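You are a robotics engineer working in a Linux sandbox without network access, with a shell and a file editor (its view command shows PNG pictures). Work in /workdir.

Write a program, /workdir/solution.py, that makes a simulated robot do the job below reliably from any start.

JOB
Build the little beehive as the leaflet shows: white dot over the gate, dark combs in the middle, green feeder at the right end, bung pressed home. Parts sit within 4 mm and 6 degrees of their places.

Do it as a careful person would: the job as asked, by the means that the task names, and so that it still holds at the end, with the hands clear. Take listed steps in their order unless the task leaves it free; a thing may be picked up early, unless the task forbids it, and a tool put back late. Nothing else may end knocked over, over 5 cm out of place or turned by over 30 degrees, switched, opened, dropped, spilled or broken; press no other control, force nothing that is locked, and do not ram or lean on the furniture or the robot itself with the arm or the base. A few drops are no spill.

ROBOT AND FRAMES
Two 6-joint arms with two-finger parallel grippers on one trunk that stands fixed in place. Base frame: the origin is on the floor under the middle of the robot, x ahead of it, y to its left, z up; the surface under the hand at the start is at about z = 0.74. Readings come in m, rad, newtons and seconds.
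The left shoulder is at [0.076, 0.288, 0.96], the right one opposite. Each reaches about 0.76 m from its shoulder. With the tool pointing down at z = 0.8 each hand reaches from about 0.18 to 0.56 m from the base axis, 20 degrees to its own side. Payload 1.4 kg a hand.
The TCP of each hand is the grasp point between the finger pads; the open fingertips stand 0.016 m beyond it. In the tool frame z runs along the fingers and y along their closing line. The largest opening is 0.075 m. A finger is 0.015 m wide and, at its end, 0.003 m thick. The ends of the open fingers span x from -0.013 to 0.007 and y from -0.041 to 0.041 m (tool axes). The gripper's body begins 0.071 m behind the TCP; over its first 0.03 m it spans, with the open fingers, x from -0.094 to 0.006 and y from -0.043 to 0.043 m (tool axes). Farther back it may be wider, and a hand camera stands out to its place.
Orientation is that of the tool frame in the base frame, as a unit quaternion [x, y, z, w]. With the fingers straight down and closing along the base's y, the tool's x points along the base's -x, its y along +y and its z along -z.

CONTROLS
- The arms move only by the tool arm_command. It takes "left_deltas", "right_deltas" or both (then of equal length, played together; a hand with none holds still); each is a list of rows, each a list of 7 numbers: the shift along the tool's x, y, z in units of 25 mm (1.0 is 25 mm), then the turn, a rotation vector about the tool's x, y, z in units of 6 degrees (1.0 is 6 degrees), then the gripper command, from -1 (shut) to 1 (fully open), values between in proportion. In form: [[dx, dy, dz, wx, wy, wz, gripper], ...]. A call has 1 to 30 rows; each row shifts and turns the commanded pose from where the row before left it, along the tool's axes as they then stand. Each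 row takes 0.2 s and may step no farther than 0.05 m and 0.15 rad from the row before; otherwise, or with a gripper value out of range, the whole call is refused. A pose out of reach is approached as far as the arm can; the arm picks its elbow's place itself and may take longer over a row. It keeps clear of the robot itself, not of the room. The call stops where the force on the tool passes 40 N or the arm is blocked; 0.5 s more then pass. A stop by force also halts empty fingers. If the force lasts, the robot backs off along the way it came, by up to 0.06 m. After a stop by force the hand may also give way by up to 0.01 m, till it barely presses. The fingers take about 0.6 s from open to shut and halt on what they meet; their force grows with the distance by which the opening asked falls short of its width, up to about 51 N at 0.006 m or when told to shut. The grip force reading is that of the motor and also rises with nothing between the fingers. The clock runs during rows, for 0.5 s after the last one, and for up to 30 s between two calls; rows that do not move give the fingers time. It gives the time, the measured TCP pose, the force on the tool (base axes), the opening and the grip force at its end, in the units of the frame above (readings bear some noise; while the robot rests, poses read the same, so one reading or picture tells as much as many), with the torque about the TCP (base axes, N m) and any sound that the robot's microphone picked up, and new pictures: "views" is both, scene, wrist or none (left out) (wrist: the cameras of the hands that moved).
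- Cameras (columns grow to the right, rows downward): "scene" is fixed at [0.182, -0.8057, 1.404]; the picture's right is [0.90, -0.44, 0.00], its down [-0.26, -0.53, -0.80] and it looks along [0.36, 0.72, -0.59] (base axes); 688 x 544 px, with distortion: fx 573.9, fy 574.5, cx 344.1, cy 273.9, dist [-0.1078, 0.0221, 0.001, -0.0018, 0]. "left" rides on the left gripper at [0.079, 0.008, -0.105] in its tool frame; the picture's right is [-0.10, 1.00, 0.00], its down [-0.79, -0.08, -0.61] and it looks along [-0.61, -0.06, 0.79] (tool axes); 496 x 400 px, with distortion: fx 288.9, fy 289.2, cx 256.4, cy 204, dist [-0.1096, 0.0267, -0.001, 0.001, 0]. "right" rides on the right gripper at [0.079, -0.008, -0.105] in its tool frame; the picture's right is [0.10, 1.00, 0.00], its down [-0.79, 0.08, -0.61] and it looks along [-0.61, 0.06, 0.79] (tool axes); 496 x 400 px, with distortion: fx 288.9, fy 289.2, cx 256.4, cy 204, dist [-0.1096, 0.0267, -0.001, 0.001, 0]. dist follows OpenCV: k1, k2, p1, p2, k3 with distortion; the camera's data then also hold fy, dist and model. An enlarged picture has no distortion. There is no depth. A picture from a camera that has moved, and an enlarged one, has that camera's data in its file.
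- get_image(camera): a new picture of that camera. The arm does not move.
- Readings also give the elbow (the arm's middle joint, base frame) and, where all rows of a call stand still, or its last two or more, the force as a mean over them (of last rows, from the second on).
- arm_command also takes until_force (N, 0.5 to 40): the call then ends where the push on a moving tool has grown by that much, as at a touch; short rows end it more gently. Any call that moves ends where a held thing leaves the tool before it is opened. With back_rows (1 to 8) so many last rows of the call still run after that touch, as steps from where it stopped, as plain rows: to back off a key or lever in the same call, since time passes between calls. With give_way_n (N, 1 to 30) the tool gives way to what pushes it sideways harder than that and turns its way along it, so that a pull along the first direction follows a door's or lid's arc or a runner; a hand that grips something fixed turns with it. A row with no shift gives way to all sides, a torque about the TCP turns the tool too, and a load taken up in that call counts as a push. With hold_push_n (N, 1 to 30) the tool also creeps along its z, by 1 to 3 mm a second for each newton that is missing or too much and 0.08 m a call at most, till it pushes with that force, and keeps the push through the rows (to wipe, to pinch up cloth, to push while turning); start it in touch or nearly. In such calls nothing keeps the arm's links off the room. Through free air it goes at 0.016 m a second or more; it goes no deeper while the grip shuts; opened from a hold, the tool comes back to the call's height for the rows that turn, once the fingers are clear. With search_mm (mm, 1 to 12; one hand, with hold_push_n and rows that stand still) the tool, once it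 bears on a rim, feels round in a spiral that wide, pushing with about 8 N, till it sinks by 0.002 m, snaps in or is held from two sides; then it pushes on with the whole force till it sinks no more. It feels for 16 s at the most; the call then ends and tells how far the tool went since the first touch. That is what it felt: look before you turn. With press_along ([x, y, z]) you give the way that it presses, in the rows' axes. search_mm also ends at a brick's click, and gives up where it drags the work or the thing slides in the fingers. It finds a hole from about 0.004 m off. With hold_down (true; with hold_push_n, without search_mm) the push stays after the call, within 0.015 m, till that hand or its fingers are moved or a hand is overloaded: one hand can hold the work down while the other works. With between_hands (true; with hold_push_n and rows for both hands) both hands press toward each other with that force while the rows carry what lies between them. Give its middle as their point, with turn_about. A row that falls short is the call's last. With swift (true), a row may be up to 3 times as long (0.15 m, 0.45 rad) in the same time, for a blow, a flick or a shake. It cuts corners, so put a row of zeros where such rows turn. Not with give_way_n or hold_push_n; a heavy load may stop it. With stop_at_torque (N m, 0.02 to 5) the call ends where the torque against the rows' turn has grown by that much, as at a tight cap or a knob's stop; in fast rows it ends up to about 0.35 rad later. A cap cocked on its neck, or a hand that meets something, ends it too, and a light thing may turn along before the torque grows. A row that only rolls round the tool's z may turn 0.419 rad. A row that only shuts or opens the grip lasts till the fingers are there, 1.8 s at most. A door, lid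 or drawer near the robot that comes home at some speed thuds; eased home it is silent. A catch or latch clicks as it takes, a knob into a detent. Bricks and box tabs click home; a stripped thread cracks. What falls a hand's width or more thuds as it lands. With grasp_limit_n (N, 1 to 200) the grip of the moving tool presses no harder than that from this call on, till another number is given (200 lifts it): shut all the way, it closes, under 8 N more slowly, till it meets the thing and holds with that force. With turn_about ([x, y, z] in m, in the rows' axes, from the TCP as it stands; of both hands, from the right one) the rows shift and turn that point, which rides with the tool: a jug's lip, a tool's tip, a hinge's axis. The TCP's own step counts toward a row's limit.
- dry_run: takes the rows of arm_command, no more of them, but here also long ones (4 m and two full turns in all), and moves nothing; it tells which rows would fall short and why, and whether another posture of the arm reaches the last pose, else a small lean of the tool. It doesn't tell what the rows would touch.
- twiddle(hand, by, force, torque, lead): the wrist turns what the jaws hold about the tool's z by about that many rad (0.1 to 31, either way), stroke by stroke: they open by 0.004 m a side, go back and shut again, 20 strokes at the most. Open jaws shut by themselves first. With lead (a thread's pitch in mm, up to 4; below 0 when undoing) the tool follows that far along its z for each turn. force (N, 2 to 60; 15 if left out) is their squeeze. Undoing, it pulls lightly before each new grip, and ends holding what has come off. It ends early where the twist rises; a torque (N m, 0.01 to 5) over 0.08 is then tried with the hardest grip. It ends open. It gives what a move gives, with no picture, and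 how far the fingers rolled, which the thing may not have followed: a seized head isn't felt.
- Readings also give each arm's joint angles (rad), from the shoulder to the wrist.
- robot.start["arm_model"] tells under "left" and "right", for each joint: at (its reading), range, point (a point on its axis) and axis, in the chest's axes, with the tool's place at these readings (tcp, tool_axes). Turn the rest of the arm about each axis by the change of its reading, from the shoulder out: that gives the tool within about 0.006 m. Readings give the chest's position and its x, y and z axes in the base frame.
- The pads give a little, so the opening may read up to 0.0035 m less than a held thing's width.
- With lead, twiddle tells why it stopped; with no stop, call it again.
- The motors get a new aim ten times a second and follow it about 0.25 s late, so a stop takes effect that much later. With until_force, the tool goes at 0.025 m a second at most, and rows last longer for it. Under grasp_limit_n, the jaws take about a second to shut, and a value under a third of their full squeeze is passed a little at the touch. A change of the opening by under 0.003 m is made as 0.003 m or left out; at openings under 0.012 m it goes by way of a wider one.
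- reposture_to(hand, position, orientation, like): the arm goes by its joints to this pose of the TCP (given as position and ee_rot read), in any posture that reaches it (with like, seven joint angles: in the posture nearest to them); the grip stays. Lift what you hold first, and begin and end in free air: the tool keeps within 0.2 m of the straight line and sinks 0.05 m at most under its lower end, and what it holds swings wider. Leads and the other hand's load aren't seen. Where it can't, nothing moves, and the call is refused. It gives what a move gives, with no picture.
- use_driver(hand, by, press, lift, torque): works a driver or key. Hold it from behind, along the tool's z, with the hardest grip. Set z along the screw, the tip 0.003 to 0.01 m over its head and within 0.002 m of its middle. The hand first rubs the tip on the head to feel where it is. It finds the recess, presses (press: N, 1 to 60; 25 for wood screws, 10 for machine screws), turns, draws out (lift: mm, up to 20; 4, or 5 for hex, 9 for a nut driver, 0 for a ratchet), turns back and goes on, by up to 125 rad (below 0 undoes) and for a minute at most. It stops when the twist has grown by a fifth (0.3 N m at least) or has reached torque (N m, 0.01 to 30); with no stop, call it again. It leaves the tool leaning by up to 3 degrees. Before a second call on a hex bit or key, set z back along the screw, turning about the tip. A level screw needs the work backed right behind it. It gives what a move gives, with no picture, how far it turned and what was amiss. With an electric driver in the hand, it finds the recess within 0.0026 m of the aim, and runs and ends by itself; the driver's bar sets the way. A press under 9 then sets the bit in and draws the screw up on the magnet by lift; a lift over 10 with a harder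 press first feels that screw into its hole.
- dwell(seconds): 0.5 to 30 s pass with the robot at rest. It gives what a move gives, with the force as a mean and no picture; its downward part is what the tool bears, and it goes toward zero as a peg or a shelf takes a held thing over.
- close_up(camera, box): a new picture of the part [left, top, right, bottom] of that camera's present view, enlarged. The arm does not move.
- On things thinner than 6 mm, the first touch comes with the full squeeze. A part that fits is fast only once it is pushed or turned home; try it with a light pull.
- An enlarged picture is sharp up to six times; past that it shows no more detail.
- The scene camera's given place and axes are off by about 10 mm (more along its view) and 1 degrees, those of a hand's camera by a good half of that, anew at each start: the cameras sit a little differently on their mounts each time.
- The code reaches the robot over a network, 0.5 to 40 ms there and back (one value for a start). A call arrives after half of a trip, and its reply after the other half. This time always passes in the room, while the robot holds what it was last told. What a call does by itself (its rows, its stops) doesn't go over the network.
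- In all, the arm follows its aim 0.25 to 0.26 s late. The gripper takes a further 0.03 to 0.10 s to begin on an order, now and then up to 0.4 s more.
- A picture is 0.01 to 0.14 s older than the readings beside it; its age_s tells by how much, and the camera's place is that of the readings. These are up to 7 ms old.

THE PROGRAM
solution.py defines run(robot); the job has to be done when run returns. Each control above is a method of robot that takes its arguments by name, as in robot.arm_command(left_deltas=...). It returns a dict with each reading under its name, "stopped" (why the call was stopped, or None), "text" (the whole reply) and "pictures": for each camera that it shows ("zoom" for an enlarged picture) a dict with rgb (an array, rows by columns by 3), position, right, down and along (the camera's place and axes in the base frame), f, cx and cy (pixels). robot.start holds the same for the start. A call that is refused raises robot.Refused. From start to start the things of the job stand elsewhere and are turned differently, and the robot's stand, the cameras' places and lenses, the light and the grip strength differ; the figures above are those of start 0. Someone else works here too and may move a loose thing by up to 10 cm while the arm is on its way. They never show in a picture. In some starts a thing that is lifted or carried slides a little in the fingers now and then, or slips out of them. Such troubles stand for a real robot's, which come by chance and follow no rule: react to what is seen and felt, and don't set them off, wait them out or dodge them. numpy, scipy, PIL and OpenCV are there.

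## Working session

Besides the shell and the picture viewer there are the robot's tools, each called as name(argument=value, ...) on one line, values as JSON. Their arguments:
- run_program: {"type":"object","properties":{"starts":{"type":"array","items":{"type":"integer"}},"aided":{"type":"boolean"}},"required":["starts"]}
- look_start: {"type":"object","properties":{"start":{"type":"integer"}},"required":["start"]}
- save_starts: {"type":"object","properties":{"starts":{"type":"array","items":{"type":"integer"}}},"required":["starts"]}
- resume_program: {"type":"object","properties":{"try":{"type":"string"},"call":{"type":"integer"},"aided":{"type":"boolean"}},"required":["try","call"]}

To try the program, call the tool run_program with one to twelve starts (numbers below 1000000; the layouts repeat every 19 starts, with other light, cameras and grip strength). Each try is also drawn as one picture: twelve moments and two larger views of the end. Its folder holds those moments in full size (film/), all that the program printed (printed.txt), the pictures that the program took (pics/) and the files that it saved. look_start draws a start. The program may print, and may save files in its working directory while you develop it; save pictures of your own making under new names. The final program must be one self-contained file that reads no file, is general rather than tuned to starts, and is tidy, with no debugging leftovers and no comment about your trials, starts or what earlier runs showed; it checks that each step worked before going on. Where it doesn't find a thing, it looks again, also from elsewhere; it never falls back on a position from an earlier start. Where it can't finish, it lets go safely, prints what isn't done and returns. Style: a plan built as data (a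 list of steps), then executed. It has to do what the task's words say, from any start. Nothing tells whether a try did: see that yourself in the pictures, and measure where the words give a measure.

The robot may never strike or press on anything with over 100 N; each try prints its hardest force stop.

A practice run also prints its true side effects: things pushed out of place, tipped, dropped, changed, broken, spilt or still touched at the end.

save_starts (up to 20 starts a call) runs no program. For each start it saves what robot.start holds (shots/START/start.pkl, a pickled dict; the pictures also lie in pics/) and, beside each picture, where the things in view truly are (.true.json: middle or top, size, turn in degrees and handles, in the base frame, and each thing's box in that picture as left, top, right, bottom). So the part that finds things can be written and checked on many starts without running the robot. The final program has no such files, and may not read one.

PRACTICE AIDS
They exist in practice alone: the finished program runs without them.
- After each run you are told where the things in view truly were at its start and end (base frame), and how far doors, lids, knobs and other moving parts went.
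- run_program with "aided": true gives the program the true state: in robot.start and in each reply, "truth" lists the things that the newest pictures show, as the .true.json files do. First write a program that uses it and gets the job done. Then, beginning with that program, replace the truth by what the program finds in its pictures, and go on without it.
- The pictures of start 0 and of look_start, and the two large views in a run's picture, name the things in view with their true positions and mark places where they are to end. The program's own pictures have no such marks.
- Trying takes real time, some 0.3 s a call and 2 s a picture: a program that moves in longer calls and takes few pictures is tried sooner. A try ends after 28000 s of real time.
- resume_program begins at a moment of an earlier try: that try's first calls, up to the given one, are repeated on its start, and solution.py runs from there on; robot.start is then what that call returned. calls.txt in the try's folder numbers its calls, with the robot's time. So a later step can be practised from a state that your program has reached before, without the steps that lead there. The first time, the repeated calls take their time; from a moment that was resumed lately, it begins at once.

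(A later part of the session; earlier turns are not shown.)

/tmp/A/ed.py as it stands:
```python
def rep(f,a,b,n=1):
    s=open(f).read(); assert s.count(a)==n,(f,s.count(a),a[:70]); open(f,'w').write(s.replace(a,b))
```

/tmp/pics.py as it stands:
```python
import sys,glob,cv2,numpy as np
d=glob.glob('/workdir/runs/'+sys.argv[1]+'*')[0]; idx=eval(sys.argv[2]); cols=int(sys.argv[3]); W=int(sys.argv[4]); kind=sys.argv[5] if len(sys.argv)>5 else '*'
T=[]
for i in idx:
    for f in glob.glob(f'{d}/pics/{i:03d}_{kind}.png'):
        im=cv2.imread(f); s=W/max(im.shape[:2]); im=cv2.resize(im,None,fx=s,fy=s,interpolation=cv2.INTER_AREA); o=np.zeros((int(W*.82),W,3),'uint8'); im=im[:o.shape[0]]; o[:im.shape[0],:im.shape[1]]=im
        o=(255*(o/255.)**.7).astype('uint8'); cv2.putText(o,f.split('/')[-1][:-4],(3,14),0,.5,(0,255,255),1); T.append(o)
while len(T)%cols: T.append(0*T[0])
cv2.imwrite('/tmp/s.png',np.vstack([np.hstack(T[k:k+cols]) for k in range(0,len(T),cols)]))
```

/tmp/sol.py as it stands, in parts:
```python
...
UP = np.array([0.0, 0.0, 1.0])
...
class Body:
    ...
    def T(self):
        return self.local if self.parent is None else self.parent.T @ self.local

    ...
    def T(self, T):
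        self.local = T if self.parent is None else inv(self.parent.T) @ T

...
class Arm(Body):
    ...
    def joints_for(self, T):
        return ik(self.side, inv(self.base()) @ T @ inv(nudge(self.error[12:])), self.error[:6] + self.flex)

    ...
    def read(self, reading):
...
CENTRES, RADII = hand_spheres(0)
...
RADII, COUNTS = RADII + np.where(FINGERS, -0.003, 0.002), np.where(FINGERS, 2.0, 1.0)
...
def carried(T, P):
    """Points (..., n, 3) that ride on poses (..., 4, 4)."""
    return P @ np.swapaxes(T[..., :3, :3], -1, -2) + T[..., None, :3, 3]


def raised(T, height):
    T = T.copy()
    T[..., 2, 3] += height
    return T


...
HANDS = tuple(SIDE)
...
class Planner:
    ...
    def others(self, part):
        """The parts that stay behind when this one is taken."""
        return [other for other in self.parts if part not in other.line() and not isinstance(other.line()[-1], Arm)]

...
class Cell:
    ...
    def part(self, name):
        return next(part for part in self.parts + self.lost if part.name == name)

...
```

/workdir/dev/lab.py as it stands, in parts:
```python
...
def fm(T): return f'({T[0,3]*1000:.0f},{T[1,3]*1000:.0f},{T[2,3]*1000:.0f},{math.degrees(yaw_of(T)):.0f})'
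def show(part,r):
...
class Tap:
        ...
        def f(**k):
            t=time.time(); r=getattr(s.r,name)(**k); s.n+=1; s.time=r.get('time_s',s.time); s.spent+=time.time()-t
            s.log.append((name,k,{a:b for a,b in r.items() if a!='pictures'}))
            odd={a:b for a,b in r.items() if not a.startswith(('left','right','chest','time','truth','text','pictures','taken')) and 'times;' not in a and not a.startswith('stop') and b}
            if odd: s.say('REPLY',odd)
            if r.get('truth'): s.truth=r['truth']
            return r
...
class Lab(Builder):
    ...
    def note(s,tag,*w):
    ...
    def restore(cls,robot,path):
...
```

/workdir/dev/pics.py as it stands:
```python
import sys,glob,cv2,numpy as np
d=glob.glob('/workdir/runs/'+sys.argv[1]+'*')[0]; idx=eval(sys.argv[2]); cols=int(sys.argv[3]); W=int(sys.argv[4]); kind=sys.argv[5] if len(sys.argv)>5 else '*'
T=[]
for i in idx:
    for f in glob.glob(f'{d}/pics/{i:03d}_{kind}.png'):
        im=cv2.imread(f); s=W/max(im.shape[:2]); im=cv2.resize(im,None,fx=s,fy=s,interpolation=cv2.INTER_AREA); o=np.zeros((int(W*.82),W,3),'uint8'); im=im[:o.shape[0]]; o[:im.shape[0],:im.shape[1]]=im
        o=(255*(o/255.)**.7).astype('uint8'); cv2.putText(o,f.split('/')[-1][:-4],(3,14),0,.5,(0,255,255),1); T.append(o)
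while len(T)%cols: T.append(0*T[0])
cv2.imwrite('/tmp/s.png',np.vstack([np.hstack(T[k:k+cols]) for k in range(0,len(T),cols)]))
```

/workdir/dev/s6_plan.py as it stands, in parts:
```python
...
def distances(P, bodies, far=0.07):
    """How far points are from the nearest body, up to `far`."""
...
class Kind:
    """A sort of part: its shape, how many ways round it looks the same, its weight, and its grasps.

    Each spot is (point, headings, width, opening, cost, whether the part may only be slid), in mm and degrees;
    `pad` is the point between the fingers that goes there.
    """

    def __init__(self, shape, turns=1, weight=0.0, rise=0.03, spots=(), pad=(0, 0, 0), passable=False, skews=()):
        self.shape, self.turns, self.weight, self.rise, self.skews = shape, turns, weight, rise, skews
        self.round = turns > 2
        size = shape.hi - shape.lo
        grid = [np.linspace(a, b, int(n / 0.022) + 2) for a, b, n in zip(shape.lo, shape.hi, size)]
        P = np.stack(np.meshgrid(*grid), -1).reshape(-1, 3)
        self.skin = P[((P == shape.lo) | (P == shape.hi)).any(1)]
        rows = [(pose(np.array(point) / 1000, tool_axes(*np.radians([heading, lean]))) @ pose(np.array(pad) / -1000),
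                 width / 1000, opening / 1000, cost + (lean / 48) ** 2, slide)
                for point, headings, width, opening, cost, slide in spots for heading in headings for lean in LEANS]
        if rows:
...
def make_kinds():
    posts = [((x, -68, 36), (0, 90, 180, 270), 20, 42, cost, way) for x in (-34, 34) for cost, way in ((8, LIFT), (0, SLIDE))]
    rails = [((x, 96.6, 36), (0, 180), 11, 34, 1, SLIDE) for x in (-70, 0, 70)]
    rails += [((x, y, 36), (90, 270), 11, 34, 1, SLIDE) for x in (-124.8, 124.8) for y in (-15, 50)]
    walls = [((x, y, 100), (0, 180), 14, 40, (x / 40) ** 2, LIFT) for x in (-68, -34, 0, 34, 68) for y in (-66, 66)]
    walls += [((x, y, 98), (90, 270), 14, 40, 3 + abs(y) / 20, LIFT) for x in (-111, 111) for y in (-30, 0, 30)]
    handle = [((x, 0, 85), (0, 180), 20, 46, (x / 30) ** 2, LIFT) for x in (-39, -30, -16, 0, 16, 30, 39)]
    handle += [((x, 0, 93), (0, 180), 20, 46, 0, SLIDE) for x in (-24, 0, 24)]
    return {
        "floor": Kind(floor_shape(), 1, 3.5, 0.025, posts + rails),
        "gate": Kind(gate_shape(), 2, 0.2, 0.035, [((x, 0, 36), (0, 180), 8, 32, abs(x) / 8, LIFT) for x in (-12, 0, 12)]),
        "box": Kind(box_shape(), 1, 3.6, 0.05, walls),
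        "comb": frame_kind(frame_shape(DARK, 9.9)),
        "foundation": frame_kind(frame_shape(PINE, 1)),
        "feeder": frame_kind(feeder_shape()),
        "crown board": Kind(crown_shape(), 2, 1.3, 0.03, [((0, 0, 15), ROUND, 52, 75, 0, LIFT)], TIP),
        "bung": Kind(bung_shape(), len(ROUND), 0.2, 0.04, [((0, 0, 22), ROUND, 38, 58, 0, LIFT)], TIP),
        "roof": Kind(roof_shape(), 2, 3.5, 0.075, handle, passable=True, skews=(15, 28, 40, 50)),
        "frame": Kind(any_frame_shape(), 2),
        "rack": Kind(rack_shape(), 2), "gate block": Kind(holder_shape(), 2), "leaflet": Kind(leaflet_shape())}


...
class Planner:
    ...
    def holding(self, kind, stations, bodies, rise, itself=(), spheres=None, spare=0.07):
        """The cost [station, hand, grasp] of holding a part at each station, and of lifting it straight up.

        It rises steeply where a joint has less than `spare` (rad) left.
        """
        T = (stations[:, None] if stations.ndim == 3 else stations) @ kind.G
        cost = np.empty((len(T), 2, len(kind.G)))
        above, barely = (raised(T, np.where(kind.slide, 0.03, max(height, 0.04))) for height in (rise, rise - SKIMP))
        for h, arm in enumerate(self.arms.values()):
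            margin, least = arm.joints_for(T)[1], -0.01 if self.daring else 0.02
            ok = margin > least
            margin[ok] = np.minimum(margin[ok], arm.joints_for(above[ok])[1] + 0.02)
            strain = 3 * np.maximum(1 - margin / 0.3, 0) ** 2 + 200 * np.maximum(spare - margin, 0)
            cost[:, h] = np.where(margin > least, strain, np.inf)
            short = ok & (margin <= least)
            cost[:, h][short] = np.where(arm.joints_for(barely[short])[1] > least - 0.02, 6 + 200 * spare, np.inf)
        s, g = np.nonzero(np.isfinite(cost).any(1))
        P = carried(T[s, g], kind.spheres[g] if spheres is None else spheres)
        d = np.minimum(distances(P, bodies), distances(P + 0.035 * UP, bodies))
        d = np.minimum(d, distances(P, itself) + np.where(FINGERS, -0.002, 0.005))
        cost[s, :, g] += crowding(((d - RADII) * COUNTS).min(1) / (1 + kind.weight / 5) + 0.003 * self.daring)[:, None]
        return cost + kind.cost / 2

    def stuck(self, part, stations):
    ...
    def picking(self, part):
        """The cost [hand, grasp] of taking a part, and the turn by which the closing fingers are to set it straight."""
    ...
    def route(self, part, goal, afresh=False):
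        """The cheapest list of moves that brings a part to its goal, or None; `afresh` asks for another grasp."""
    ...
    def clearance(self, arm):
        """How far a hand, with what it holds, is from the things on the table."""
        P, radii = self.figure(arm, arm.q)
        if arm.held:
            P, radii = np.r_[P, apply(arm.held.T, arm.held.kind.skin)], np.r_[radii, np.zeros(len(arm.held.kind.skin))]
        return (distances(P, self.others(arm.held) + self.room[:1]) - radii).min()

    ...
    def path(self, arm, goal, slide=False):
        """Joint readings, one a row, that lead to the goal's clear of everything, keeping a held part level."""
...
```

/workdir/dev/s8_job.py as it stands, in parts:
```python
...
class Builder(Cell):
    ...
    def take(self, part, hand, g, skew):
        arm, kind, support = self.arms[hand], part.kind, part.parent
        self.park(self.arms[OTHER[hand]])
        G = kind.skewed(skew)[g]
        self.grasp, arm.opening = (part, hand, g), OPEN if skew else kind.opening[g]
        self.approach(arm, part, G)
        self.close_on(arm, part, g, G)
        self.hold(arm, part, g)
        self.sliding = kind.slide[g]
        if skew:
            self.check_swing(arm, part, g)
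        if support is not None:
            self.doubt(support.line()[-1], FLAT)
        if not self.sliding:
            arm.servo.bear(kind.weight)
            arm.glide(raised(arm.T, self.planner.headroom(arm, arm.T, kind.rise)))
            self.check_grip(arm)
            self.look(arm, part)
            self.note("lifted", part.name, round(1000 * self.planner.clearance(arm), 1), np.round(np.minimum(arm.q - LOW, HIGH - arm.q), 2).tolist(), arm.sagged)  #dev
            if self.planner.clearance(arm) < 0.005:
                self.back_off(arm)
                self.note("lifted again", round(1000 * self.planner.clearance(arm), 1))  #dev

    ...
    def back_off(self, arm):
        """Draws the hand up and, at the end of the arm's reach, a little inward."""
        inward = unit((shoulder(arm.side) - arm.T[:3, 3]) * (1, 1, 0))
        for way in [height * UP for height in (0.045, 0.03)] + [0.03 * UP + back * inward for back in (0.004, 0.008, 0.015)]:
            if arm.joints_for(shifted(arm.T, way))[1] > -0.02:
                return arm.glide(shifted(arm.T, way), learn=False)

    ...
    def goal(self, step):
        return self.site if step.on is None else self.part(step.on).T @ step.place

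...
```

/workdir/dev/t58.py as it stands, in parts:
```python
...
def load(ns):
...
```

```bash
cd /workdir/dev; python3 pics.py 063_start5138 "range(455,560)" 7 280 zoom; sed -n 60,256p s7_cell.py
```

```text
        self.belief.fade(part, np.ones(6), cov)

    def robot_bodies(self):
        return [body for arm in self.arms.values() for body in arm.bodies()]

    def bodies(self):
        return self.parts + self.room[:1] + self.robot_bodies()

    def travel(self, arm, T, slide=False):
        q, margin = arm.joints_for(T)
        if margin < -0.02:
            raise Mishap("out of reach")
        arm.follow(self.planner.path(arm, np.clip(q, LOW + 0.02, HIGH - 0.02), slide), learn=not slide)

    def park(self, arm):
        if not arm.held and np.abs(arm.q - self.parks[arm.side]).max() > 0.15:
            arm.follow(self.planner.path(arm, self.parks[arm.side]))

    # ------------------------------------------------------------ looking

    def picture(self, camera, box=None):
        reply = self.robot.get_image(camera=camera) if box is None else self.robot.close_up(camera=camera, box=box)
        return next(iter(reply["pictures"].values()))

    def hand_view(self, arm):
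        return View(self.picture(arm.side), arm.camera)

    def scene_view(self, parts, border=0.0):
        """The scene camera's picture, enlarged round these parts."""
        around = np.vstack([apply(part.T, part.shape.corners) for part in parts])
        uv, size = self.overview.project(np.r_[around - border, around + border])[0], self.overview.size
        half = size / 2 * np.clip(((np.ptp(uv, axis=0) + 16) / size).max(), 0.17, 1.0)
        middle = np.clip((uv.min(0) + uv.max(0)) / 2, half, size - half)
        return View(self.picture("scene", [int(k) for k in np.r_[middle - half, middle + half]]), self.scene)

    def fit(self, views, shown=None, span=56):
        """Corrects what is known by these views; tells how well each part fits, leaving out those that do not."""
        shown = list(self.parts if shown is None else shown)
        while shown:
            fit = self.belief.fit(views, shown, self.bodies(), span)
            rated = {part: fit.quality(part) for part in shown}
            bad = [part for part, (share, count, _) in rated.items()
                   if count >= 14 and share < 0.36 and fit.quality(part, creases=True)[0] < 0.55]
            self.note("fit", fit, views, rated, bad)  #dev
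            if not bad:
                self.belief.absorb(fit)
                break
            fit.undo()
            shown = [part for part in shown if part not in bad]
        for part in shown:
            if part.name == "frame":
                self.weigh_colours(part, views)
            elif part.sureness < 3 * SURE:
                self.weigh_sides(part, views)
        return {part: rated[part][2] for part in shown}

    def glance(self, view, part, points, normal):
        """How plainly a view shows these points on a face of a part, and their tones."""
        P, eye = apply(part.T, points), view.camera.T[:3, 3]
        rays, (uv, z) = unit(P - eye), view.project(P)
        seen = view.inside(uv) & (z > 0.02) & (cast(eye, rays, self.bodies())[0] > np.linalg.norm(P - eye, axis=1) - 0.003)
        return seen * np.clip(-5 * rays @ part.T[:3, :3] @ normal - 0.5, 0, 1), tones(sample(view.soft, uv[None])[0])

    def weigh_colours(self, frame, views):
        """Gathers what the colour of a frame's top bar tells of its sort."""
        for view in views:
            plain, tone = self.glance(view, frame, TOP_BAR, UP)
            dark, green = suits(tone, DARK), suits(tone, GREEN)
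            frame.votes += np.array([dark, green, suits(tone, PINE) * (1 - dark) * (1 - green)]) @ plain
        frame.sureness = np.ptp(np.sort(frame.votes)[1:]) / 2

    def support(self, part, view):
        """How well a view bears out the way round that a part stands: by the box's dot, or by the floor's edges."""
        if part.name == "box":
            plain, tone = self.glance(view, part, DOT, (0, -1, 0))
            return plain @ (2 * suits(tone, WHITE) - suits(tone, BLUE))
        edges = Edges(view, part, self.bodies(), 4.0, 1500)
        if not edges.count:
            return 0.0
        edges.match(4)
        found = np.minimum(1.0, 2 * (edges.score * (np.abs(edges.place) < 1.8)).max(1))
        return 0.07 * (found - 0.45)[edges.lit].sum()

    def weigh_sides(self, part, views):
        """Compares a part's looks with those that it would have half a turn round, and keeps the likelier way."""
        ways, support = [part.local, part.local @ HALF_TURN], np.zeros(2)
        for k, part.local in enumerate(ways):
            support[k] = sum(self.support(part, view) for view in views)
        part.sureness += support[0] - support[1]
        self.note("sides", part.name, support, part.sureness)  #dev
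        part.local = ways[int(part.sureness < 0)]
        if part.sureness < 0:
            self.belief.fade(part, np.array([-1, -1, 1, -1, -1, 1]), 0.0)
            part.sureness *= -1

    @staticmethod
    def in_hand(arm, mm, deg):
        """The doubt about a held part's pose that comes from its shifting and turning between the fingers."""
        A = adjoint(inv(arm.held.local))
        return A @ spread(mm, deg) @ A.T

    def best_of(self, part, guesses, cov, views):
        """Fits a part from each first guess and leaves it where it fits best, but never in the place of another.

        Tells the share and the number of its edge points that were found there.
        """
        group, tried = self.group(part), []
        taken = np.array([apply(other.T, other.shape.centre) for other in self.parts + self.room if other not in group + part.line()])
        for part.local in guesses:
            scratch = Belief()
            scratch.reset(part, cov)
            fit = scratch.fit(views, group, group + [body for body in self.bodies() if body not in group])
            share, count, _ = fit.quality(creases=True)
            share *= np.linalg.norm(taken - apply(part.T, part.shape.centre), axis=1).min() > 0.011
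            tried.append(((share * count + 2) / (count + 6), share * count, part.local))
        share, found, part.local = max(tried, key=lambda each: each[0] * (each[1] + 2))
        self.note("best of", part.name, np.array([each[0] for each in tried]) * 10, round(found), twist(guesses[0], part.local))  #dev
        return share, found

    def lies_flat(self, part):
        """Whether a part is sure to lie on the bare table; one that fell may have landed on something."""
        return part.parent is None and not (part.fallen and spacing(part.T, part.shape, self.planner.others(part)) < 0.01)

    def slack(self, part):
        """How far a part may have shifted unnoticed."""
        if isinstance(part.parent, Arm):
            return self.in_hand(part.parent, (10, 2, 10), (3, 7, 3))
        return spread((12, 12, 0.3), (0.05, 0.05, 6)) if self.lies_flat(part) else spread((9, 9, 6), (4, 4, 6))

    def round_about(self, part):
        """A part's pose, and those a step or two aside of it or of its last seat; a gate may also hang by one end."""
        if isinstance(part.parent, Arm):
            return [part.local]
        seat = next((local for parent, local in part.haunts[::-1] if parent and parent is part.parent), part.local)
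        steps = [(x, 0, 0.002) for x in (-0.018, -0.009, 0.009, 0.018)] + [(0, y, 0.002) for y in (-0.009, 0.009)]
        hanging = [seat @ pose((0, 0, 0.009), ry(tilt)) for tilt in (-0.26, 0.26) if part.name == "gate"]
        return [part.local] + [seat @ pose(step) for step in steps] + hanging

    def has_shifted(self, part, views, swivels=()):
        """Moves a part to where it fits clearly better, if there is such a place near by."""
        start = part.local
        guesses = self.round_about(part) + [pose(R=ry(math.radians(angle))) @ start for angle in swivels]
        share_here, found_here = self.best_of(part, [start], 1e-3 * self.slack(part), views)
        share, found = self.best_of(part, guesses, self.slack(part), views)
        if share > max(share_here + 0.08, 0.55 * (gap(start, part.local)[1] > 0.2)) and found > 1.15 * found_here + 2:
            return True
        part.local = start
        return False

    def doubt_brushed(self, part):
        """Doubts the places of the things that a heavy or fallen part is so close to that it may have pushed them."""
        if part.kind.weight > 2 or part.fallen:
            for other in self.planner.others(part):
                if other.name in FIXTURES and distances(apply(part.T, part.kind.skin), [other]).min() < 0.012:
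                    self.doubt(other, 9 * FLAT)

    def look(self, arm, *focus):
        """Looks with a hand and, enlarged round the parts in focus, with the scene camera."""
        views = [self.hand_view(arm), self.scene_view(focus)]
        if arm.held:
            self.doubt(arm.held, self.in_hand(arm, 0.7, 0.7))
        self.doubt_brushed(focus[0])
        fitting = self.fit(views)
        stacks = {part.line()[-1] for part in focus
                  if part.parent in self.parts and fitting.get(part, 0.0) < (0.35 if part.parent in fitting else 0.45)}
        for base in stacks:
            self.doubt(base, 0.5 * self.slack(base))
        fitting, before = self.fit(views) if stacks else fitting, {part: part.local for part in focus}
        suspects = [part for part in focus if fitting.get(part, 0.0) < (0.75 if part.troubled else 0.45)]
        sandwiched = [part for part in suspects if part.parent in fitting and len(self.group(part)) > 1]
        astray = [part for part in suspects if part not in [*fitting, *sandwiched] or self.has_shifted(part, views)]
        if not astray:
            return
        for part in astray:
            if part is arm.held and part not in fitting:
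                self.has_shifted(part, views, (-14, 14, -28, 28, -42, 42))
            self.doubt(part, self.slack(part) * (0.1 if part in fitting or part is arm.held else 1.0))
        fitting = self.fit(views, [part for part in self.parts if part in astray or part in fitting])
        for part in astray:
            if part not in fitting:
                part.local = before[part]
                raise Astray([each for each in part.line() if each in self.parts and each not in fitting][-1])

    def inspect(self, part):
        """Has the free hands look from aside at a part that gave trouble."""
        part.troubled = True
        self.doubt(part, 0.1 * self.slack(part))
        for arm in self.arms.values():
            if not arm.held:
                self.park(self.arms[OTHER[arm.side]])
                with contextlib.suppress(Mishap):
                    self.travel(arm, self.planner.vantage(arm, part))
                self.look(arm, part)
                self.park(arm)

    # ------------------------------------------------------------ searching
```

View /tmp/s.png

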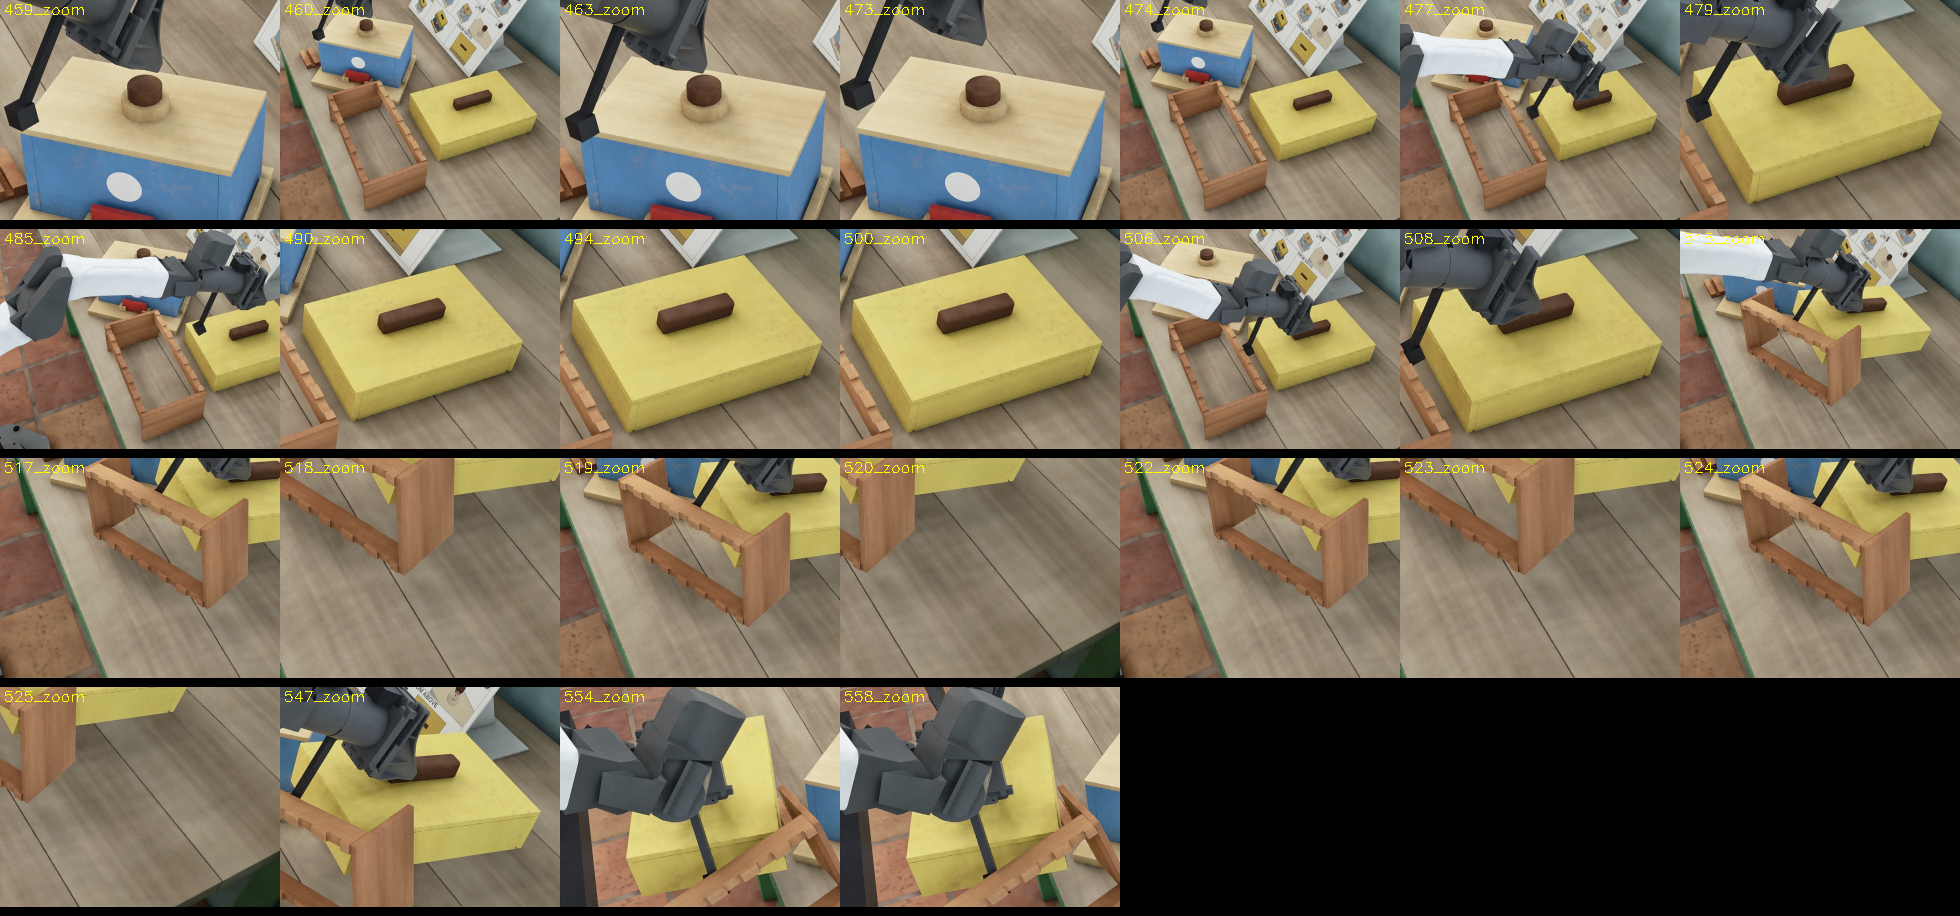

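```bash
cd /workdir/dev; cat t67.py; grep -n -A8 "def rack_shape" s2_shape.py; sed -n 333,388p s6_plan.py; grep -l "ROUTE roof" ../runs/05[478]*/log.txt ../runs/063*/log.txt | wc -l
```

```text
# site choice on saved states, then route of every part with the hive built virtually
import sys,glob,os,pickle,time; sys.path.insert(0,sys.argv[1])
from lab import *
os.makedirs('/tmp/rp',exist_ok=True); os.chdir('/tmp/rp')
for d in sys.argv[3:]:
  for run in sorted(glob.glob('/workdir/runs/'+d+'*')):
    class R: Refused=ValueError; start={}
    f=min(glob.glob(run+'/state*.pkl'),key=lambda f:int(f.split('state')[-1][:-4]))
    for seed in range(int(sys.argv[2])):
        c=Lab.restore(R,f); c.f=open('/dev/null','w'); c.planner.rng=np.random.default_rng(seed); t=time.process_time(); c.choose_site(0); t=time.process_time()-t
        o=f'{run[-4:]} {t:.0f}s {fm(c.site)} {c.planner.least_toil:.1f} |'; tot=0
        for s in c.steps:
            g=c.goal(s); r=c.planner.route(s.part,g); o+=f' {c.planner.last:.1f}' if r else ' NONE'; tot+=c.planner.last if r else 99
            s.part.parent=c.part(s.on) if s.on else None; s.part.T=g
        print(o,f'= {tot:.1f}',flush=True)
154:def rack_shape():
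155-    rail = [block((-125, 125), (58.5, 70), (70, 94), TEAK)]
156-    rail += [block((max(x - 10, -125), min(x + 10, 125)), (58.5, 70), (94, 98), TEAK) for x in range(-123, 124, 41)]
157-    return Shape(mirrored([block((125, 133), (-70, 70), (0, 96), TEAK)], 0) + mirrored(rail, 1))
158-
159-
160-def finger_shape(sign):
161-    cuts = [(16, -5.2, 6.9, 0, 2.8), (-12.3, -25.9, 8.3, 0, 6.6), (-49.7, -64.5, 8.9, 3.7, 21.6), (-66, -80, 9, 4.5, 23)]
162-    rings = [block((x0, x1), (sign * y0, sign * y1), (z,), BLACK)[0] for z, x0, x1, y0, y1 in cuts]
    def site(self, jobs, leeway):
        """Where to build: the pose of the floor from which all (part, place on the floor) are easiest to do.

        The floor may stay where it is if that costs no more than `leeway` over the site that was chosen before.
        """
        floor = jobs[0][0]
        ways = [[self.picking(part)[1]] + [cost for cost, _ in self.ways(part, not part.kind.round)] for part, _ in jobs]
        if self.toil(floor.T[None], jobs, ways, True, 0.08) < self.least_toil + leeway:
            return floor.T

        def free(spots, most):
            heaps = [level_poses(*some.T[:2], TABLE_Z, some[:, 2]) for some in np.array_split(spots, len(spots) // 20000 + 1)]
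            heaps = [T[self.on_table(T, floor.shape)] for T in heaps]
            return np.concatenate([T[spacing(T, floor.shape, self.others(floor)) > 0.008] for T in heaps])[:most]

        def best(sites, count, hindered=True):
            toil = [self.toil(sites[k:k + 200], jobs, ways, hindered) for k in range(0, len(sites), 200)]
            return sites[np.argsort(np.concatenate(toil))[:count]]

        spots = self.rng.uniform((0.42, -0.15, -math.pi), (0.76, 0.3, math.pi), (300000, 3))
        sites = free(spots[np.argsort(spots[:, 0] + self.rng.exponential(0.15, len(spots)))], 2500)
        sites = best(best(np.concatenate([floor.T[None], sites]), 80, False), 5)
        for _ in range(3):
            spots = np.array([(*site[:2, 3], yaw_of(site)) for site in sites] * 100)
            sites = best(np.concatenate([sites, free(spots + self.rng.normal(size=spots.shape) * (0.008, 0.008, 0.07), 40)]), 5)
        self.least_toil = self.toil(sites[:1], jobs, ways, True)[0]
        return sites[0]

    @staticmethod
    def hindrance(kind, stations, skew, bodies):
        """What these bodies add to the cost [station, hand, grasp] of taking a part."""
        T = stations[:, None, None] @ kind.skewed(skew)
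        clear = ((distances(carried(T, kind.spheres), bodies) - RADII) * COUNTS).min(-1)
        room = spacing(T @ np.linalg.inv(kind.G), kind.shape, bodies[:1])
        return crowding(clear / (1 + kind.weight / 5)) + np.where(skew, swinging(room), 0)

    def toil(self, sites, jobs, ways, hindered, spare=0.12):
        """The cost of building at each site; `hindered` counts in how the hive there hinders taking the parts."""
        floor = jobs[0][0]
        built, waiting = [], self.others(floor)
        total = 3 * np.maximum(1 - spacing(sites, floor.shape, waiting) / 0.03, 0) ** 2
        for (part, place), (skew, direct, *roundabout) in zip(jobs, ways):
            kind, waiting = part.kind, [other for other in waiting if other is not part]
            roundabout = np.minimum(np.min(roundabout + [direct + 30], 0), 60.0)
            if hindered and part is not floor:
                free, direct = direct.min(), direct + self.hindrance(kind, np.linalg.inv(sites) @ part.T, skew, built)
                roundabout = roundabout + np.minimum(direct.min((1, 2), keepdims=True), 99) - min(free, 99)
            inside = crowding((distances(carried(place @ kind.G, kind.spheres), built) - RADII)[:, ~FINGERS].min(1))
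            placing = self.holding(kind, sites @ place, waiting + self.room, kind.rise, spare=spare) + inside
            placing += self.stuck(part, sites) if part is floor else np.where(kind.slide, np.inf, 0)
            taking, stays = np.minimum(direct, roundabout)[..., kind.twins].min(-2), (sites == part.T).all((1, 2))
            total += np.where(stays, 0.0, np.minimum((taking + placing).min((1, 2)), 200))
            built.append(Body("", part.shape, place))
            self.detail = (self.detail if len(built) > 1 else []) + [total.copy()]  #dev
        self.best, self.detail = total.min(), np.diff(np.array(self.detail)[:, total.argmin()], prepend=0)  #dev
        return total
28
```

```bash
cd /workdir/dev; export OMP_NUM_THREADS=1 OPENBLAS_NUM_THREADS=1; python3 - <<'E'
from ed import rep
rep('s8_job.py','''            if self.planner.clearance(arm) < 0.005:
                self.back_off(arm)
                self.note("lifted again"''','''            if arm.sagged and self.planner.clearance(arm) < 0.008:
                self.back_off(arm)
                self.note("lifted again"''')
rep('s6_plan.py','''    `pad` is the point between the fingers that goes there.
    """

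    def __init__(self, shape, turns=1, weight=0.0, rise=0.03, spots=(), pad=(0, 0, 0), passable=False, skews=()):
        self.shape, self.turns, self.weight, self.rise, self.skews = shape, turns, weight, rise, skews
''','''    `pad` is the point between the fingers that goes there. A level hand may swing back by `sway` as it lifts the part.
    """

    def __init__(self, shape, turns=1, weight=0.0, rise=0.03, spots=(), pad=(0, 0, 0), passable=False, skews=(), sway=0.0):
        self.shape, self.turns, self.weight, self.rise, self.skews, self.sway = shape, turns, weight, rise, skews, sway
''')
rep('s6_plan.py','passable=True, skews=(15, 28, 40, 50)),','passable=True, skews=(15, 28, 40, 50), sway=0.022),')
rep('s6_plan.py','''        d = np.minimum(distances(P, bodies), distances(P + 0.035 * UP, bodies))
''','''        d = np.minimum(distances(P, bodies), distances(P + 0.035 * UP, bodies))
        if kind.sway:
            back = kind.sway * T[s, g, None, :3, 2] * (1, 1, 0) * ~kind.slide[g, None, None]
            d = np.minimum(d, distances(P + 0.025 * UP - back, bodies))
''')
E
cat > t70.py <<'E'
# roof routes on saved states, without and with sway
import sys,glob,os,re; sys.path.insert(0,'/workdir/dev')
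from lab import *
os.makedirs('/tmp/rp',exist_ok=True); os.chdir('/tmp/rp')
class R: Refused=ValueError; start={}
for d in sys.argv[1:]:
  for run in sorted(glob.glob('/workdir/runs/'+d+'*')):
    ns=sorted(int(f.split('state')[-1][:-4]) for f in glob.glob(run+'/state*.pkl'))
    at=[int(m) for m in re.findall(r'\[(\d+) [^\]]*\] ROUTE roof',open(run+'/log.txt').read())]
    if not at: continue
    n=max(k for k in ns if k<=at[0]); c=Lab.restore(R,f'{run}/state{n}.pkl'); c.f=open('/dev/null','w'); s=c.steps[-1]; P=c.planner
    o=[]
    for sway in (0,.022):
        s.part.kind.sway=sway; P.rng=np.random.default_rng(0); r=P.route(s.part,c.goal(s))
        cost,skew=P.picking(s.part); k=s.part.kind; lift=np.where(k.slide,np.inf,cost)
        o.append(f'{show(s.part,r).split(">")[0][:44]:44s} {P.last:5.1f} n{np.isfinite(lift).sum():3d}/{np.isfinite(cost).sum():3d}')
    print(run[-4:],f'L{int(run.split("start")[-1])%19:<2d}',fm(s.part.T).ljust(20),' | '.join(o),flush=True)
E
(timeout 500 python3 t70.py 063 058 > /tmp/t70a.txt 2>&1 &) ; timeout 500 python3 t70.py 057 > /tmp/t70b.txt 2>&1; sleep 20; cat /tmp/t70a.txt /tmp/t70b.txt
```

```text
5100 L8  (785,-305,739,175)   r62[16  0]=(350,-60,920,-100)l62[-39   0]     13.4 n  7/ 10 | r70[16  0]=(350,-60,920,-100)l62[-39   0]     17.2 n  4/  7
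5138 L8  (787,-307,739,-5)    r62[-16   0]=(350,-60,920,80)l62[39  0]       13.3 n  7/ 10 | r70[-16   0]=(350,-60,920,80)l62[39  0]       17.3 n  4/  7
5157 L8  (783,-304,739,-5)    r70[-30   0]=(350,-60,920,80)l62[30  0]       13.3 n  7/ 10 | r70[-16   0]=(350,-60,920,80)l62[39  0]       17.2 n  4/  7
5176 L8  (786,-306,739,-5)    r62[-16   0]=(350,-60,920,80)l62[39  0]       13.3 n  7/ 10 | r70[-16   0]=(350,-60,920,80)l62[39  0]       17.3 n  4/  7
5042 L7  (655,-129,739,103)   l70[30  0]~15                                  7.7 n 20/ 31 | l70[30  0]~15                                  7.7 n 17/ 28
5043 L8  (786,-306,739,-5)    r62[-16   0]=(350,-60,920,80)l62[39  0]       13.3 n  7/ 10 | r70[-16   0]=(350,-60,920,80)l62[39  0]       17.2 n  4/  7
5044 L9  (648,-269,739,7)     r62[-16   0]                                   2.9 n 25/ 37 | r54[-16   0]                                   5.6 n 24/ 36
5045 L10 (590,-150,739,81)    r70[-30   0]                                   3.2 n 48/ 76 | r70[-30   0]                                   3.2 n 48/ 76
5046 L11 (604,-288,739,102)   r70[30  0]~15                                  8.0 n 59/ 87 | r62[16  0]~15                                  8.6 n 58/ 86
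5047 L12 (740,-386,739,123)   r70[39  0]=(350,-60,920,-100)l54[-16   0]     13.7 n 10/ 14 | r70[39  0]=(350,-60,920,-100)l54[-16   0]     13.7 n 10/ 14
5048 L13 (714,-418,739,56)    r70[-30   0]~-15                               8.2 n  9/ 15 | r70[-30   0]~-15                               8.9 n  9/ 15
5049 L14 (572,-273,739,92)    r54[-39   0]~-15                               7.5 n 71/103 | r54[-39   0]~-15                               7.5 n 68/100
5050 L15 (666,-243,739,94)    r70[-39   0]~-28                              13.2 n 16/ 19 | r70[-39   0]~-28                              13.2 n 15/ 18
5055 L1  (587,-342,739,101)   r62[30  0]~15                                  6.5 n 56/ 84 | r62[30  0]~15                                  6.5 n 56/ 84
5056 L2  (619,-286,739,86)    r62[-39   0]~-28                               9.1 n 41/ 65 | r62[-39   0]~-28                               9.1 n 41/ 65
5060 L6  (602,-271,739,101)   r54[-30   0]~-28=(350,-60,920,80)l70[30  0]   20.8 n 40/ 63 | r54[-30   0]~-28=(350,-60,920,80)l70[30  0]   20.8 n 39/ 62
5030 L14 (572,-275,739,92)    r54[16  0]~15                                  7.0 n 73/107 | r62[-39   0]~-15                               8.0 n 70/104
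5032 L16 (749,-344,739,96)    r70[39  0]~50                                 17.6 n  3/  5 | r70[39  0]~50                                 17.6 n  2/  4
5033 L17 (703,-340,739,80)    r62[39  0]~50=(350,-60,920,-100)l62[-30   0]  24.5 n 13/ 26 | r62[39  0]~50=(350,-60,920,-100)l62[-30   0]  24.5 n 12/ 25
5034 L18 (642,-391,739,95)    r70[39  0]~15                                  8.8 n 25/ 35 | r70[39  0]~15                                  8.8 n 25/ 35
5035 L0  (608,-345,739,98)    r62[39  0]~15=(350,-60,920,-100)l70[-30   0]  18.9 n 32/ 51 | r62[39  0]~15=(350,-60,920,-100)l70[-30   0]  18.9 n 32/ 51
5036 L1  (589,-341,739,101)   r54[0 0]                                       7.5 n 54/ 80 | r54[0 0]                                       7.5 n 54/ 80
5037 L2  (616,-282,739,86)    r54[-39   0]~-28                               8.9 n 42/ 66 | r54[-39   0]~-28                               8.9 n 42/ 66
5038 L3  (816,-310,739,-3)    r70[-30   0]=(350,-60,920,80)l62[30  0]       12.5 n  5/  6 | r70[-30   0]=(350,-60,920,80)l62[30  0]       12.5 n  5/  6
5039 L4  (705,-333,739,90)    r54[39  0]~50=(350,-60,920,-100)l54[-16   0]  23.2 n 14/ 26 | r54[39  0]~50=(350,-60,920,-100)l54[-16   0]  23.2 n 14/ 26
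5040 L5  (656,-375,739,124)   r54[30  0]=(350,-60,920,-100)l70[-30   0]     11.7 n 20/ 30 | r54[30  0]=(350,-60,920,-100)l70[-30   0]     11.7 n 20/ 30
5041 L6  (603,-270,739,101)   r54[30  0]~15=(350,-60,920,-100)l70[-30   0]  23.7 n 19/ 29 | r54[30  0]~15=(350,-60,920,-100)l70[-30   0]  23.7 n 19/ 29
```

```bash
cd /workdir/dev; export OMP_NUM_THREADS=1 OPENBLAS_NUM_THREADS=1; cat > t71.py <<'E'
import sys,glob,os,re; sys.path.insert(0,'/workdir/dev')
from lab import *
os.chdir('/tmp/rp')
class R: Refused=ValueError; start={}
for f in sys.argv[1:]:
    c=Lab.restore(R,'/workdir/runs/'+f); s=c.steps[-1]; P=c.planner; k=s.part.kind; k.sway=0; cost,skew=P.picking(s.part); k.sway=.022; c2,_=P.picking(s.part); arm=c.arms['right']; h=HANDS.index('right'); B=P.others(s.part)
    print(f,fm(s.part.T),fm(c.part('rack').T))
    for g in np.argsort(cost[h])[:10]:
        if not np.isfinite(cost[h,g]): continue
        T=s.part.T@k.G[g]; Q=carried(T,k.spheres[g]); back=T[:3,2]*(1,1,0); cl=lambda Q:((distances(Q,B)-RADII).min()*1e3).round()
        i=(distances(Q+.025*UP-.022*back,B)-RADII).argmin()
        print(f"  {math.degrees(math.acos(-k.G[g][2,2])):.0f}{'s' if k.slide[g] else ' '} {k.G[g][0,3]*1e3:4.0f} sk{math.degrees(skew[h,g]):.0f} cost {cost[h,g]:.1f} {c2[h,g]:.1f} margin {arm.joints_for(T)[1]:.2f} {arm.joints_for(raised(T,.075))[1]:.2f} clear {cl(Q)} {cl(Q+.035*UP)} sway",[cl(Q+.025*UP-w*back) for w in (.01,.015,.022,.03)],(CENTRES[i]*1e3).round(),(Q[i]*1e3).round())
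E
python3 t71.py 063_start5138/state430.pkl 063_start5138/state446.pkl $(cd ../runs; ls 058_start5044/state4*.pkl | tail -1)
python3 - <<'E'
import pickle,numpy as np,glob
np.set_printoptions(precision=4,suppress=True,linewidth=200)
from scipy.spatial.transform import Rotation as Ro
for run,a,b in (('063_start5100',433,439),('063_start5157',430,437),('063_start5176',428,434),('063_start5138',462,468)):
    st,log=pickle.load(open(f'/workdir/runs/{run}/log.pkl','rb')); print(run)
    for i in range(a,b):
        n,k,r=log[i-1]
        if n=='arm_command':
            R=Ro.from_quat(r['right_ee_rot']).as_matrix(); p=np.array(r['right_position']); print(' ',i,len(k.get('right_deltas',[])),p,'lean',round(np.degrees(np.arccos(-R[2,2])),1),'cam',p+R@[.088,0,-.115],r['right_finger_gap'],(r['stopped'] or '')[:60])
        else:
            t=[t for t in r.get('truth',[]) if t['name']=='hive roof']; print(' ',i,n,[(x['centre'],x['tilt']) for x in t])
E
```

```text
063_start5138/state430.pkl (787,-307,739,-5) (523,-292,740,87)
  70s  -24 sk0 cost 1.8 1.8 margin 0.43 0.38 clear 13.0 13.0 sway [np.float64(3.0), np.float64(-1.0), np.float64(-8.0), np.float64(-15.0)] [  88.  -12. -124.] [ 616. -305.  791.]
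  62s  -24 sk0 cost 1.9 1.9 margin 0.27 0.19 clear 9.0 8.0 sway [np.float64(-0.0), np.float64(-5.0), np.float64(-11.0), np.float64(-12.0)] [  88.  -12. -124.] [ 612. -304.  812.]
  62   -16 sk0 cost 2.1 7.8 margin 0.21 0.14 clear 17.0 17.0 sway [np.float64(8.0), np.float64(3.0), np.float64(-3.0), np.float64(-10.0)] [  88.  -12. -124.] [ 620. -305.  804.]
  70   -16 sk0 cost 2.4 4.8 margin 0.36 0.33 clear 21.0 21.0 sway [np.float64(11.0), np.float64(7.0), np.float64(0.0), np.float64(-7.0)] [  88.  -12. -124.] [ 624. -305.  783.]
  70   -30 sk0 cost 2.8 inf margin 0.47 0.44 clear 17.0 7.0 sway [np.float64(-2.0), np.float64(-7.0), np.float64(-8.0), np.float64(-11.0)] [  88.  -12. -124.] [ 610. -304.  783.]
  62   -30 sk0 cost 3.4 16.1 margin 0.32 0.25 clear 3.0 3.0 sway [np.float64(-6.0), np.float64(-11.0), np.float64(-15.0), np.float64(-14.0)] [  88.   12. -124.] [ 608. -280.  804.]
  54s  -24 sk0 cost 6.0 6.0 margin 0.07 -0.13 clear 7.0 11.0 sway [np.float64(3.0), np.float64(-1.0), np.float64(-1.0), np.float64(-1.0)] [  96.   12. -114.] [ 616. -280.  821.]
  70   -39 sk-15 cost 7.1 9.3 margin 0.55 0.51 clear 9.0 -2.0 sway [np.float64(-8.0), np.float64(-8.0), np.float64(-13.0), np.float64(-14.0)] [  78.  -12. -116.] [ 611. -304.  790.]
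  54   -30 sk0 cost 10.0 inf margin 0.12 0.03 clear 1.0 5.0 sway [np.float64(-3.0), np.float64(-7.0), np.float64(-9.0), np.float64(-9.0)] [  96.  -12. -114.] [ 608. -304.  813.]
  62   -39 sk-28 cost 11.8 inf margin 0.39 0.32 clear -4.0 -6.0 sway [np.float64(-15.0), np.float64(-14.0), np.float64(-12.0), np.float64(-16.0)] [  96.   12. -114.] [ 604. -279.  793.]
063_start5138/state446.pkl (780,-307,740,-5) (523,-292,740,87)
  62   -16 sk0 cost 2.4 inf margin 0.25 0.18 clear 10.0 10.0 sway [np.float64(1.0), np.float64(-3.0), np.float64(-10.0), np.float64(-13.0)] [  88.  -12. -124.] [ 613. -305.  805.]
  70s  -24 sk0 cost 2.6 2.6 margin 0.47 0.42 clear 7.0 6.0 sway [np.float64(-3.0), np.float64(-8.0), np.float64(-14.0), np.float64(-12.0)] [  88.  -12. -124.] [ 609. -304.  792.]
  70   -16 sk0 cost 2.8 inf margin 0.40 0.37 clear 15.0 14.0 sway [np.float64(5.0), np.float64(0.0), np.float64(-6.0), np.float64(-10.0)] [  88.  -12. -124.] [ 617. -305.  784.]
  62s  -24 sk0 cost 3.0 3.0 margin 0.31 0.23 clear 2.0 2.0 sway [np.float64(-7.0), np.float64(-9.0), np.float64(-12.0), np.float64(-13.0)] [  96.  -12. -114.] [ 611. -304.  802.]
  70   -30 sk0 cost 4.0 inf margin 0.51 0.48 clear 10.0 0.0 sway [np.float64(-9.0), np.float64(-10.0), np.float64(-10.0), np.float64(-15.0)] [  78.  -12. -116.] [ 613. -305.  791.]
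  54s  -24 sk0 cost 4.4 4.4 margin 0.11 0.00 clear 1.0 10.0 sway [np.float64(0.0), np.float64(0.0), np.float64(0.0), np.float64(0.0)] [  96.   12. -114.] [ 610. -280.  823.]
  62   -30 sk-15 cost 7.1 19.0 margin 0.36 0.29 clear -4.0 -4.0 sway [np.float64(-13.0), np.float64(-13.0), np.float64(-15.0), np.float64(-14.0)] [  96.   12. -114.] [ 607. -280.  794.]
  70   -39 sk-28 cost 8.3 inf margin 0.59 0.55 clear 7.0 -9.0 sway [np.float64(-10.0), np.float64(-13.0), np.float64(-13.0), np.float64(-14.0)] [  60.    0. -114.] [ 614. -293.  808.]
  62   -39 sk-28 cost 8.9 inf margin 0.43 0.36 clear -6.0 -8.0 sway [np.float64(-15.0), np.float64(-12.0), np.float64(-15.0), np.float64(-9.0)] [  86.  -12. -106.] [ 606. -304.  800.]
  54   -39 sk28 cost 32.4 inf margin 0.23 0.13 clear -14.0 2.0 sway [np.float64(-8.0), np.float64(-8.0), np.float64(-4.0), np.float64(-4.0)] [  96.   12. -114.] [ 595. -279.  815.]
058_start5044/state412.pkl (648,-269,739,7) (378,-204,740,94)
  35s    0 sk0 cost 0.3 0.3 margin 0.32 0.16 clear 26.0 26.0 sway [np.float64(26.0), np.float64(26.0), np.float64(26.0), np.float64(26.0)] [ -44.    0. -225.] [ 555. -280. 1041.]
  35s  -24 sk0 cost 0.3 0.3 margin 0.51 0.34 clear 23.0 26.0 sway [np.float64(26.0), np.float64(26.0), np.float64(26.0), np.float64(26.0)] [ -44.    0. -225.] [ 531. -283. 1041.]
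  35   -16 sk0 cost 0.4 0.4 margin 0.46 0.30 clear 23.0 26.0 sway [np.float64(26.0), np.float64(26.0), np.float64(26.0), np.float64(26.0)] [ -44.    0. -225.] [ 539. -282. 1033.]
  45     0 sk0 cost 0.4 0.5 margin 0.66 0.51 clear 26.0 26.0 sway [np.float64(26.0), np.float64(24.0), np.float64(19.0), np.float64(14.0)] [  96.   12. -114.] [ 499. -275.  836.]
  45s   24 sk0 cost 0.4 0.4 margin 0.46 0.31 clear 26.0 26.0 sway [np.float64(26.0), np.float64(26.0), np.float64(26.0), np.float64(26.0)] [ -44.    0. -225.] [ 544. -281. 1022.]
  45s    0 sk0 cost 0.4 0.4 margin 0.65 0.49 clear 26.0 26.0 sway [np.float64(26.0), np.float64(24.0), np.float64(22.0), np.float64(22.0)] [  96.   12. -114.] [ 499. -275.  844.]
  45    16 sk0 cost 0.6 0.6 margin 0.53 0.39 clear 26.0 26.0 sway [np.float64(26.0), np.float64(26.0), np.float64(26.0), np.float64(26.0)] [ -44.    0. -225.] [ 536. -282. 1014.]
  35     0 sk0 cost 0.6 0.6 margin 0.34 0.18 clear 26.0 26.0 sway [np.float64(26.0), np.float64(26.0), np.float64(26.0), np.float64(26.0)] [ -44.    0. -225.] [ 555. -280. 1033.]
  45   -16 sk0 cost 0.8 1.0 margin 0.78 0.64 clear 16.0 24.0 sway [np.float64(14.0), np.float64(14.0), np.float64(14.0), np.float64(14.0)] [  96.   12. -114.] [ 483. -277.  836.]
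  54s    0 sk0 cost 0.9 0.9 margin 0.91 0.78 clear 26.0 26.0 sway [np.float64(22.0), np.float64(18.0), np.float64(13.0), np.float64(10.0)] [  88.   12. -124.] [ 495. -275.  833.]
063_start5100
  433 close_up [([0.785, -0.306, 0.785], 0)]
  434 9 [ 0.7653 -0.308   0.8405] lean 65.4 cam [ 0.6247 -0.2951  0.8085] 0.0464 
  435 3 [ 0.7654 -0.3083  0.8407] lean 65.4 cam [ 0.6248 -0.2953  0.8087] 0.0219 
  436 13 [ 0.7534 -0.3089  0.8892] lean 60.8 cam [ 0.6107 -0.2955  0.8685] 0.0219 stopped in row 13 (right hand): the arm was blocked; the com
  437 get_image [([0.767, -0.306, 0.83], 5)]
  438 close_up [([0.766, -0.306, 0.829], 5)]
063_start5157
  430 close_up [([0.785, -0.306, 0.785], 0)]
  431 9 [ 0.7486 -0.3083  0.8387] lean 72.8 cam [ 0.6133 -0.296   0.7886] 0.0463 
  432 3 [ 0.7487 -0.3084  0.8388] lean 72.8 cam [ 0.6134 -0.2961  0.7887] 0.0218 
  433 13 [ 0.7359 -0.3086  0.8868] lean 67.2 cam [ 0.5963 -0.2964  0.8502] 0.0218 stopped in row 13 (right hand): the arm was blocked; the com
  434 get_image [([0.767, -0.307, 0.83], 6)]
  435 close_up [([0.767, -0.307, 0.83], 6)]
  436 10 [ 0.7238 -0.308   0.9129] lean 64.6 cam [ 0.5827 -0.2957  0.8828] 0.0218 stopped in row 10 (right hand): the arm was blocked; the com
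063_start5176
  428 9 [ 0.7667 -0.3096  0.8359] lean 64.7 cam [ 0.6258 -0.296   0.8056] 0.0456 
  429 6 [ 0.7681 -0.3102  0.8384] lean 65.4 cam [ 0.6276 -0.2962  0.8065] 0.0456 
  430 3 [ 0.7679 -0.3099  0.8383] lean 65.4 cam [ 0.6273 -0.2964  0.8064] 0.0218 
  431 13 [ 0.7644 -0.3095  0.9022] lean 63.9 cam [ 0.623  -0.296   0.8739] 0.0218 
  432 get_image [([0.779, -0.307, 0.846], 2)]
  433 close_up [([0.779, -0.307, 0.846], 2)]
063_start5138
  462 get_image [([0.779, -0.306, 0.785], 0)]
  463 close_up [([0.779, -0.306, 0.785], 0)]
  464 9 [ 0.7423 -0.3075  0.8391] lean 73.2 cam [ 0.6073 -0.295   0.7883] 0.0461 
  465 3 [ 0.7424 -0.3072  0.8393] lean 73.2 cam [ 0.6074 -0.2948  0.7885] 0.0218 
  466 13 [ 0.7281 -0.3076  0.8719] lean 66.3 cam [ 0.588  -0.2947  0.8375] 0.0218 stopped in row 13 (right hand): the arm was blocked (hand on
  467 10 [ 0.715  -0.3075  0.8898] lean 62.5 cam [ 0.5729 -0.2949  0.8648] 0.0218 stopped in row 10 (right hand): the arm was blocked (hand on
```

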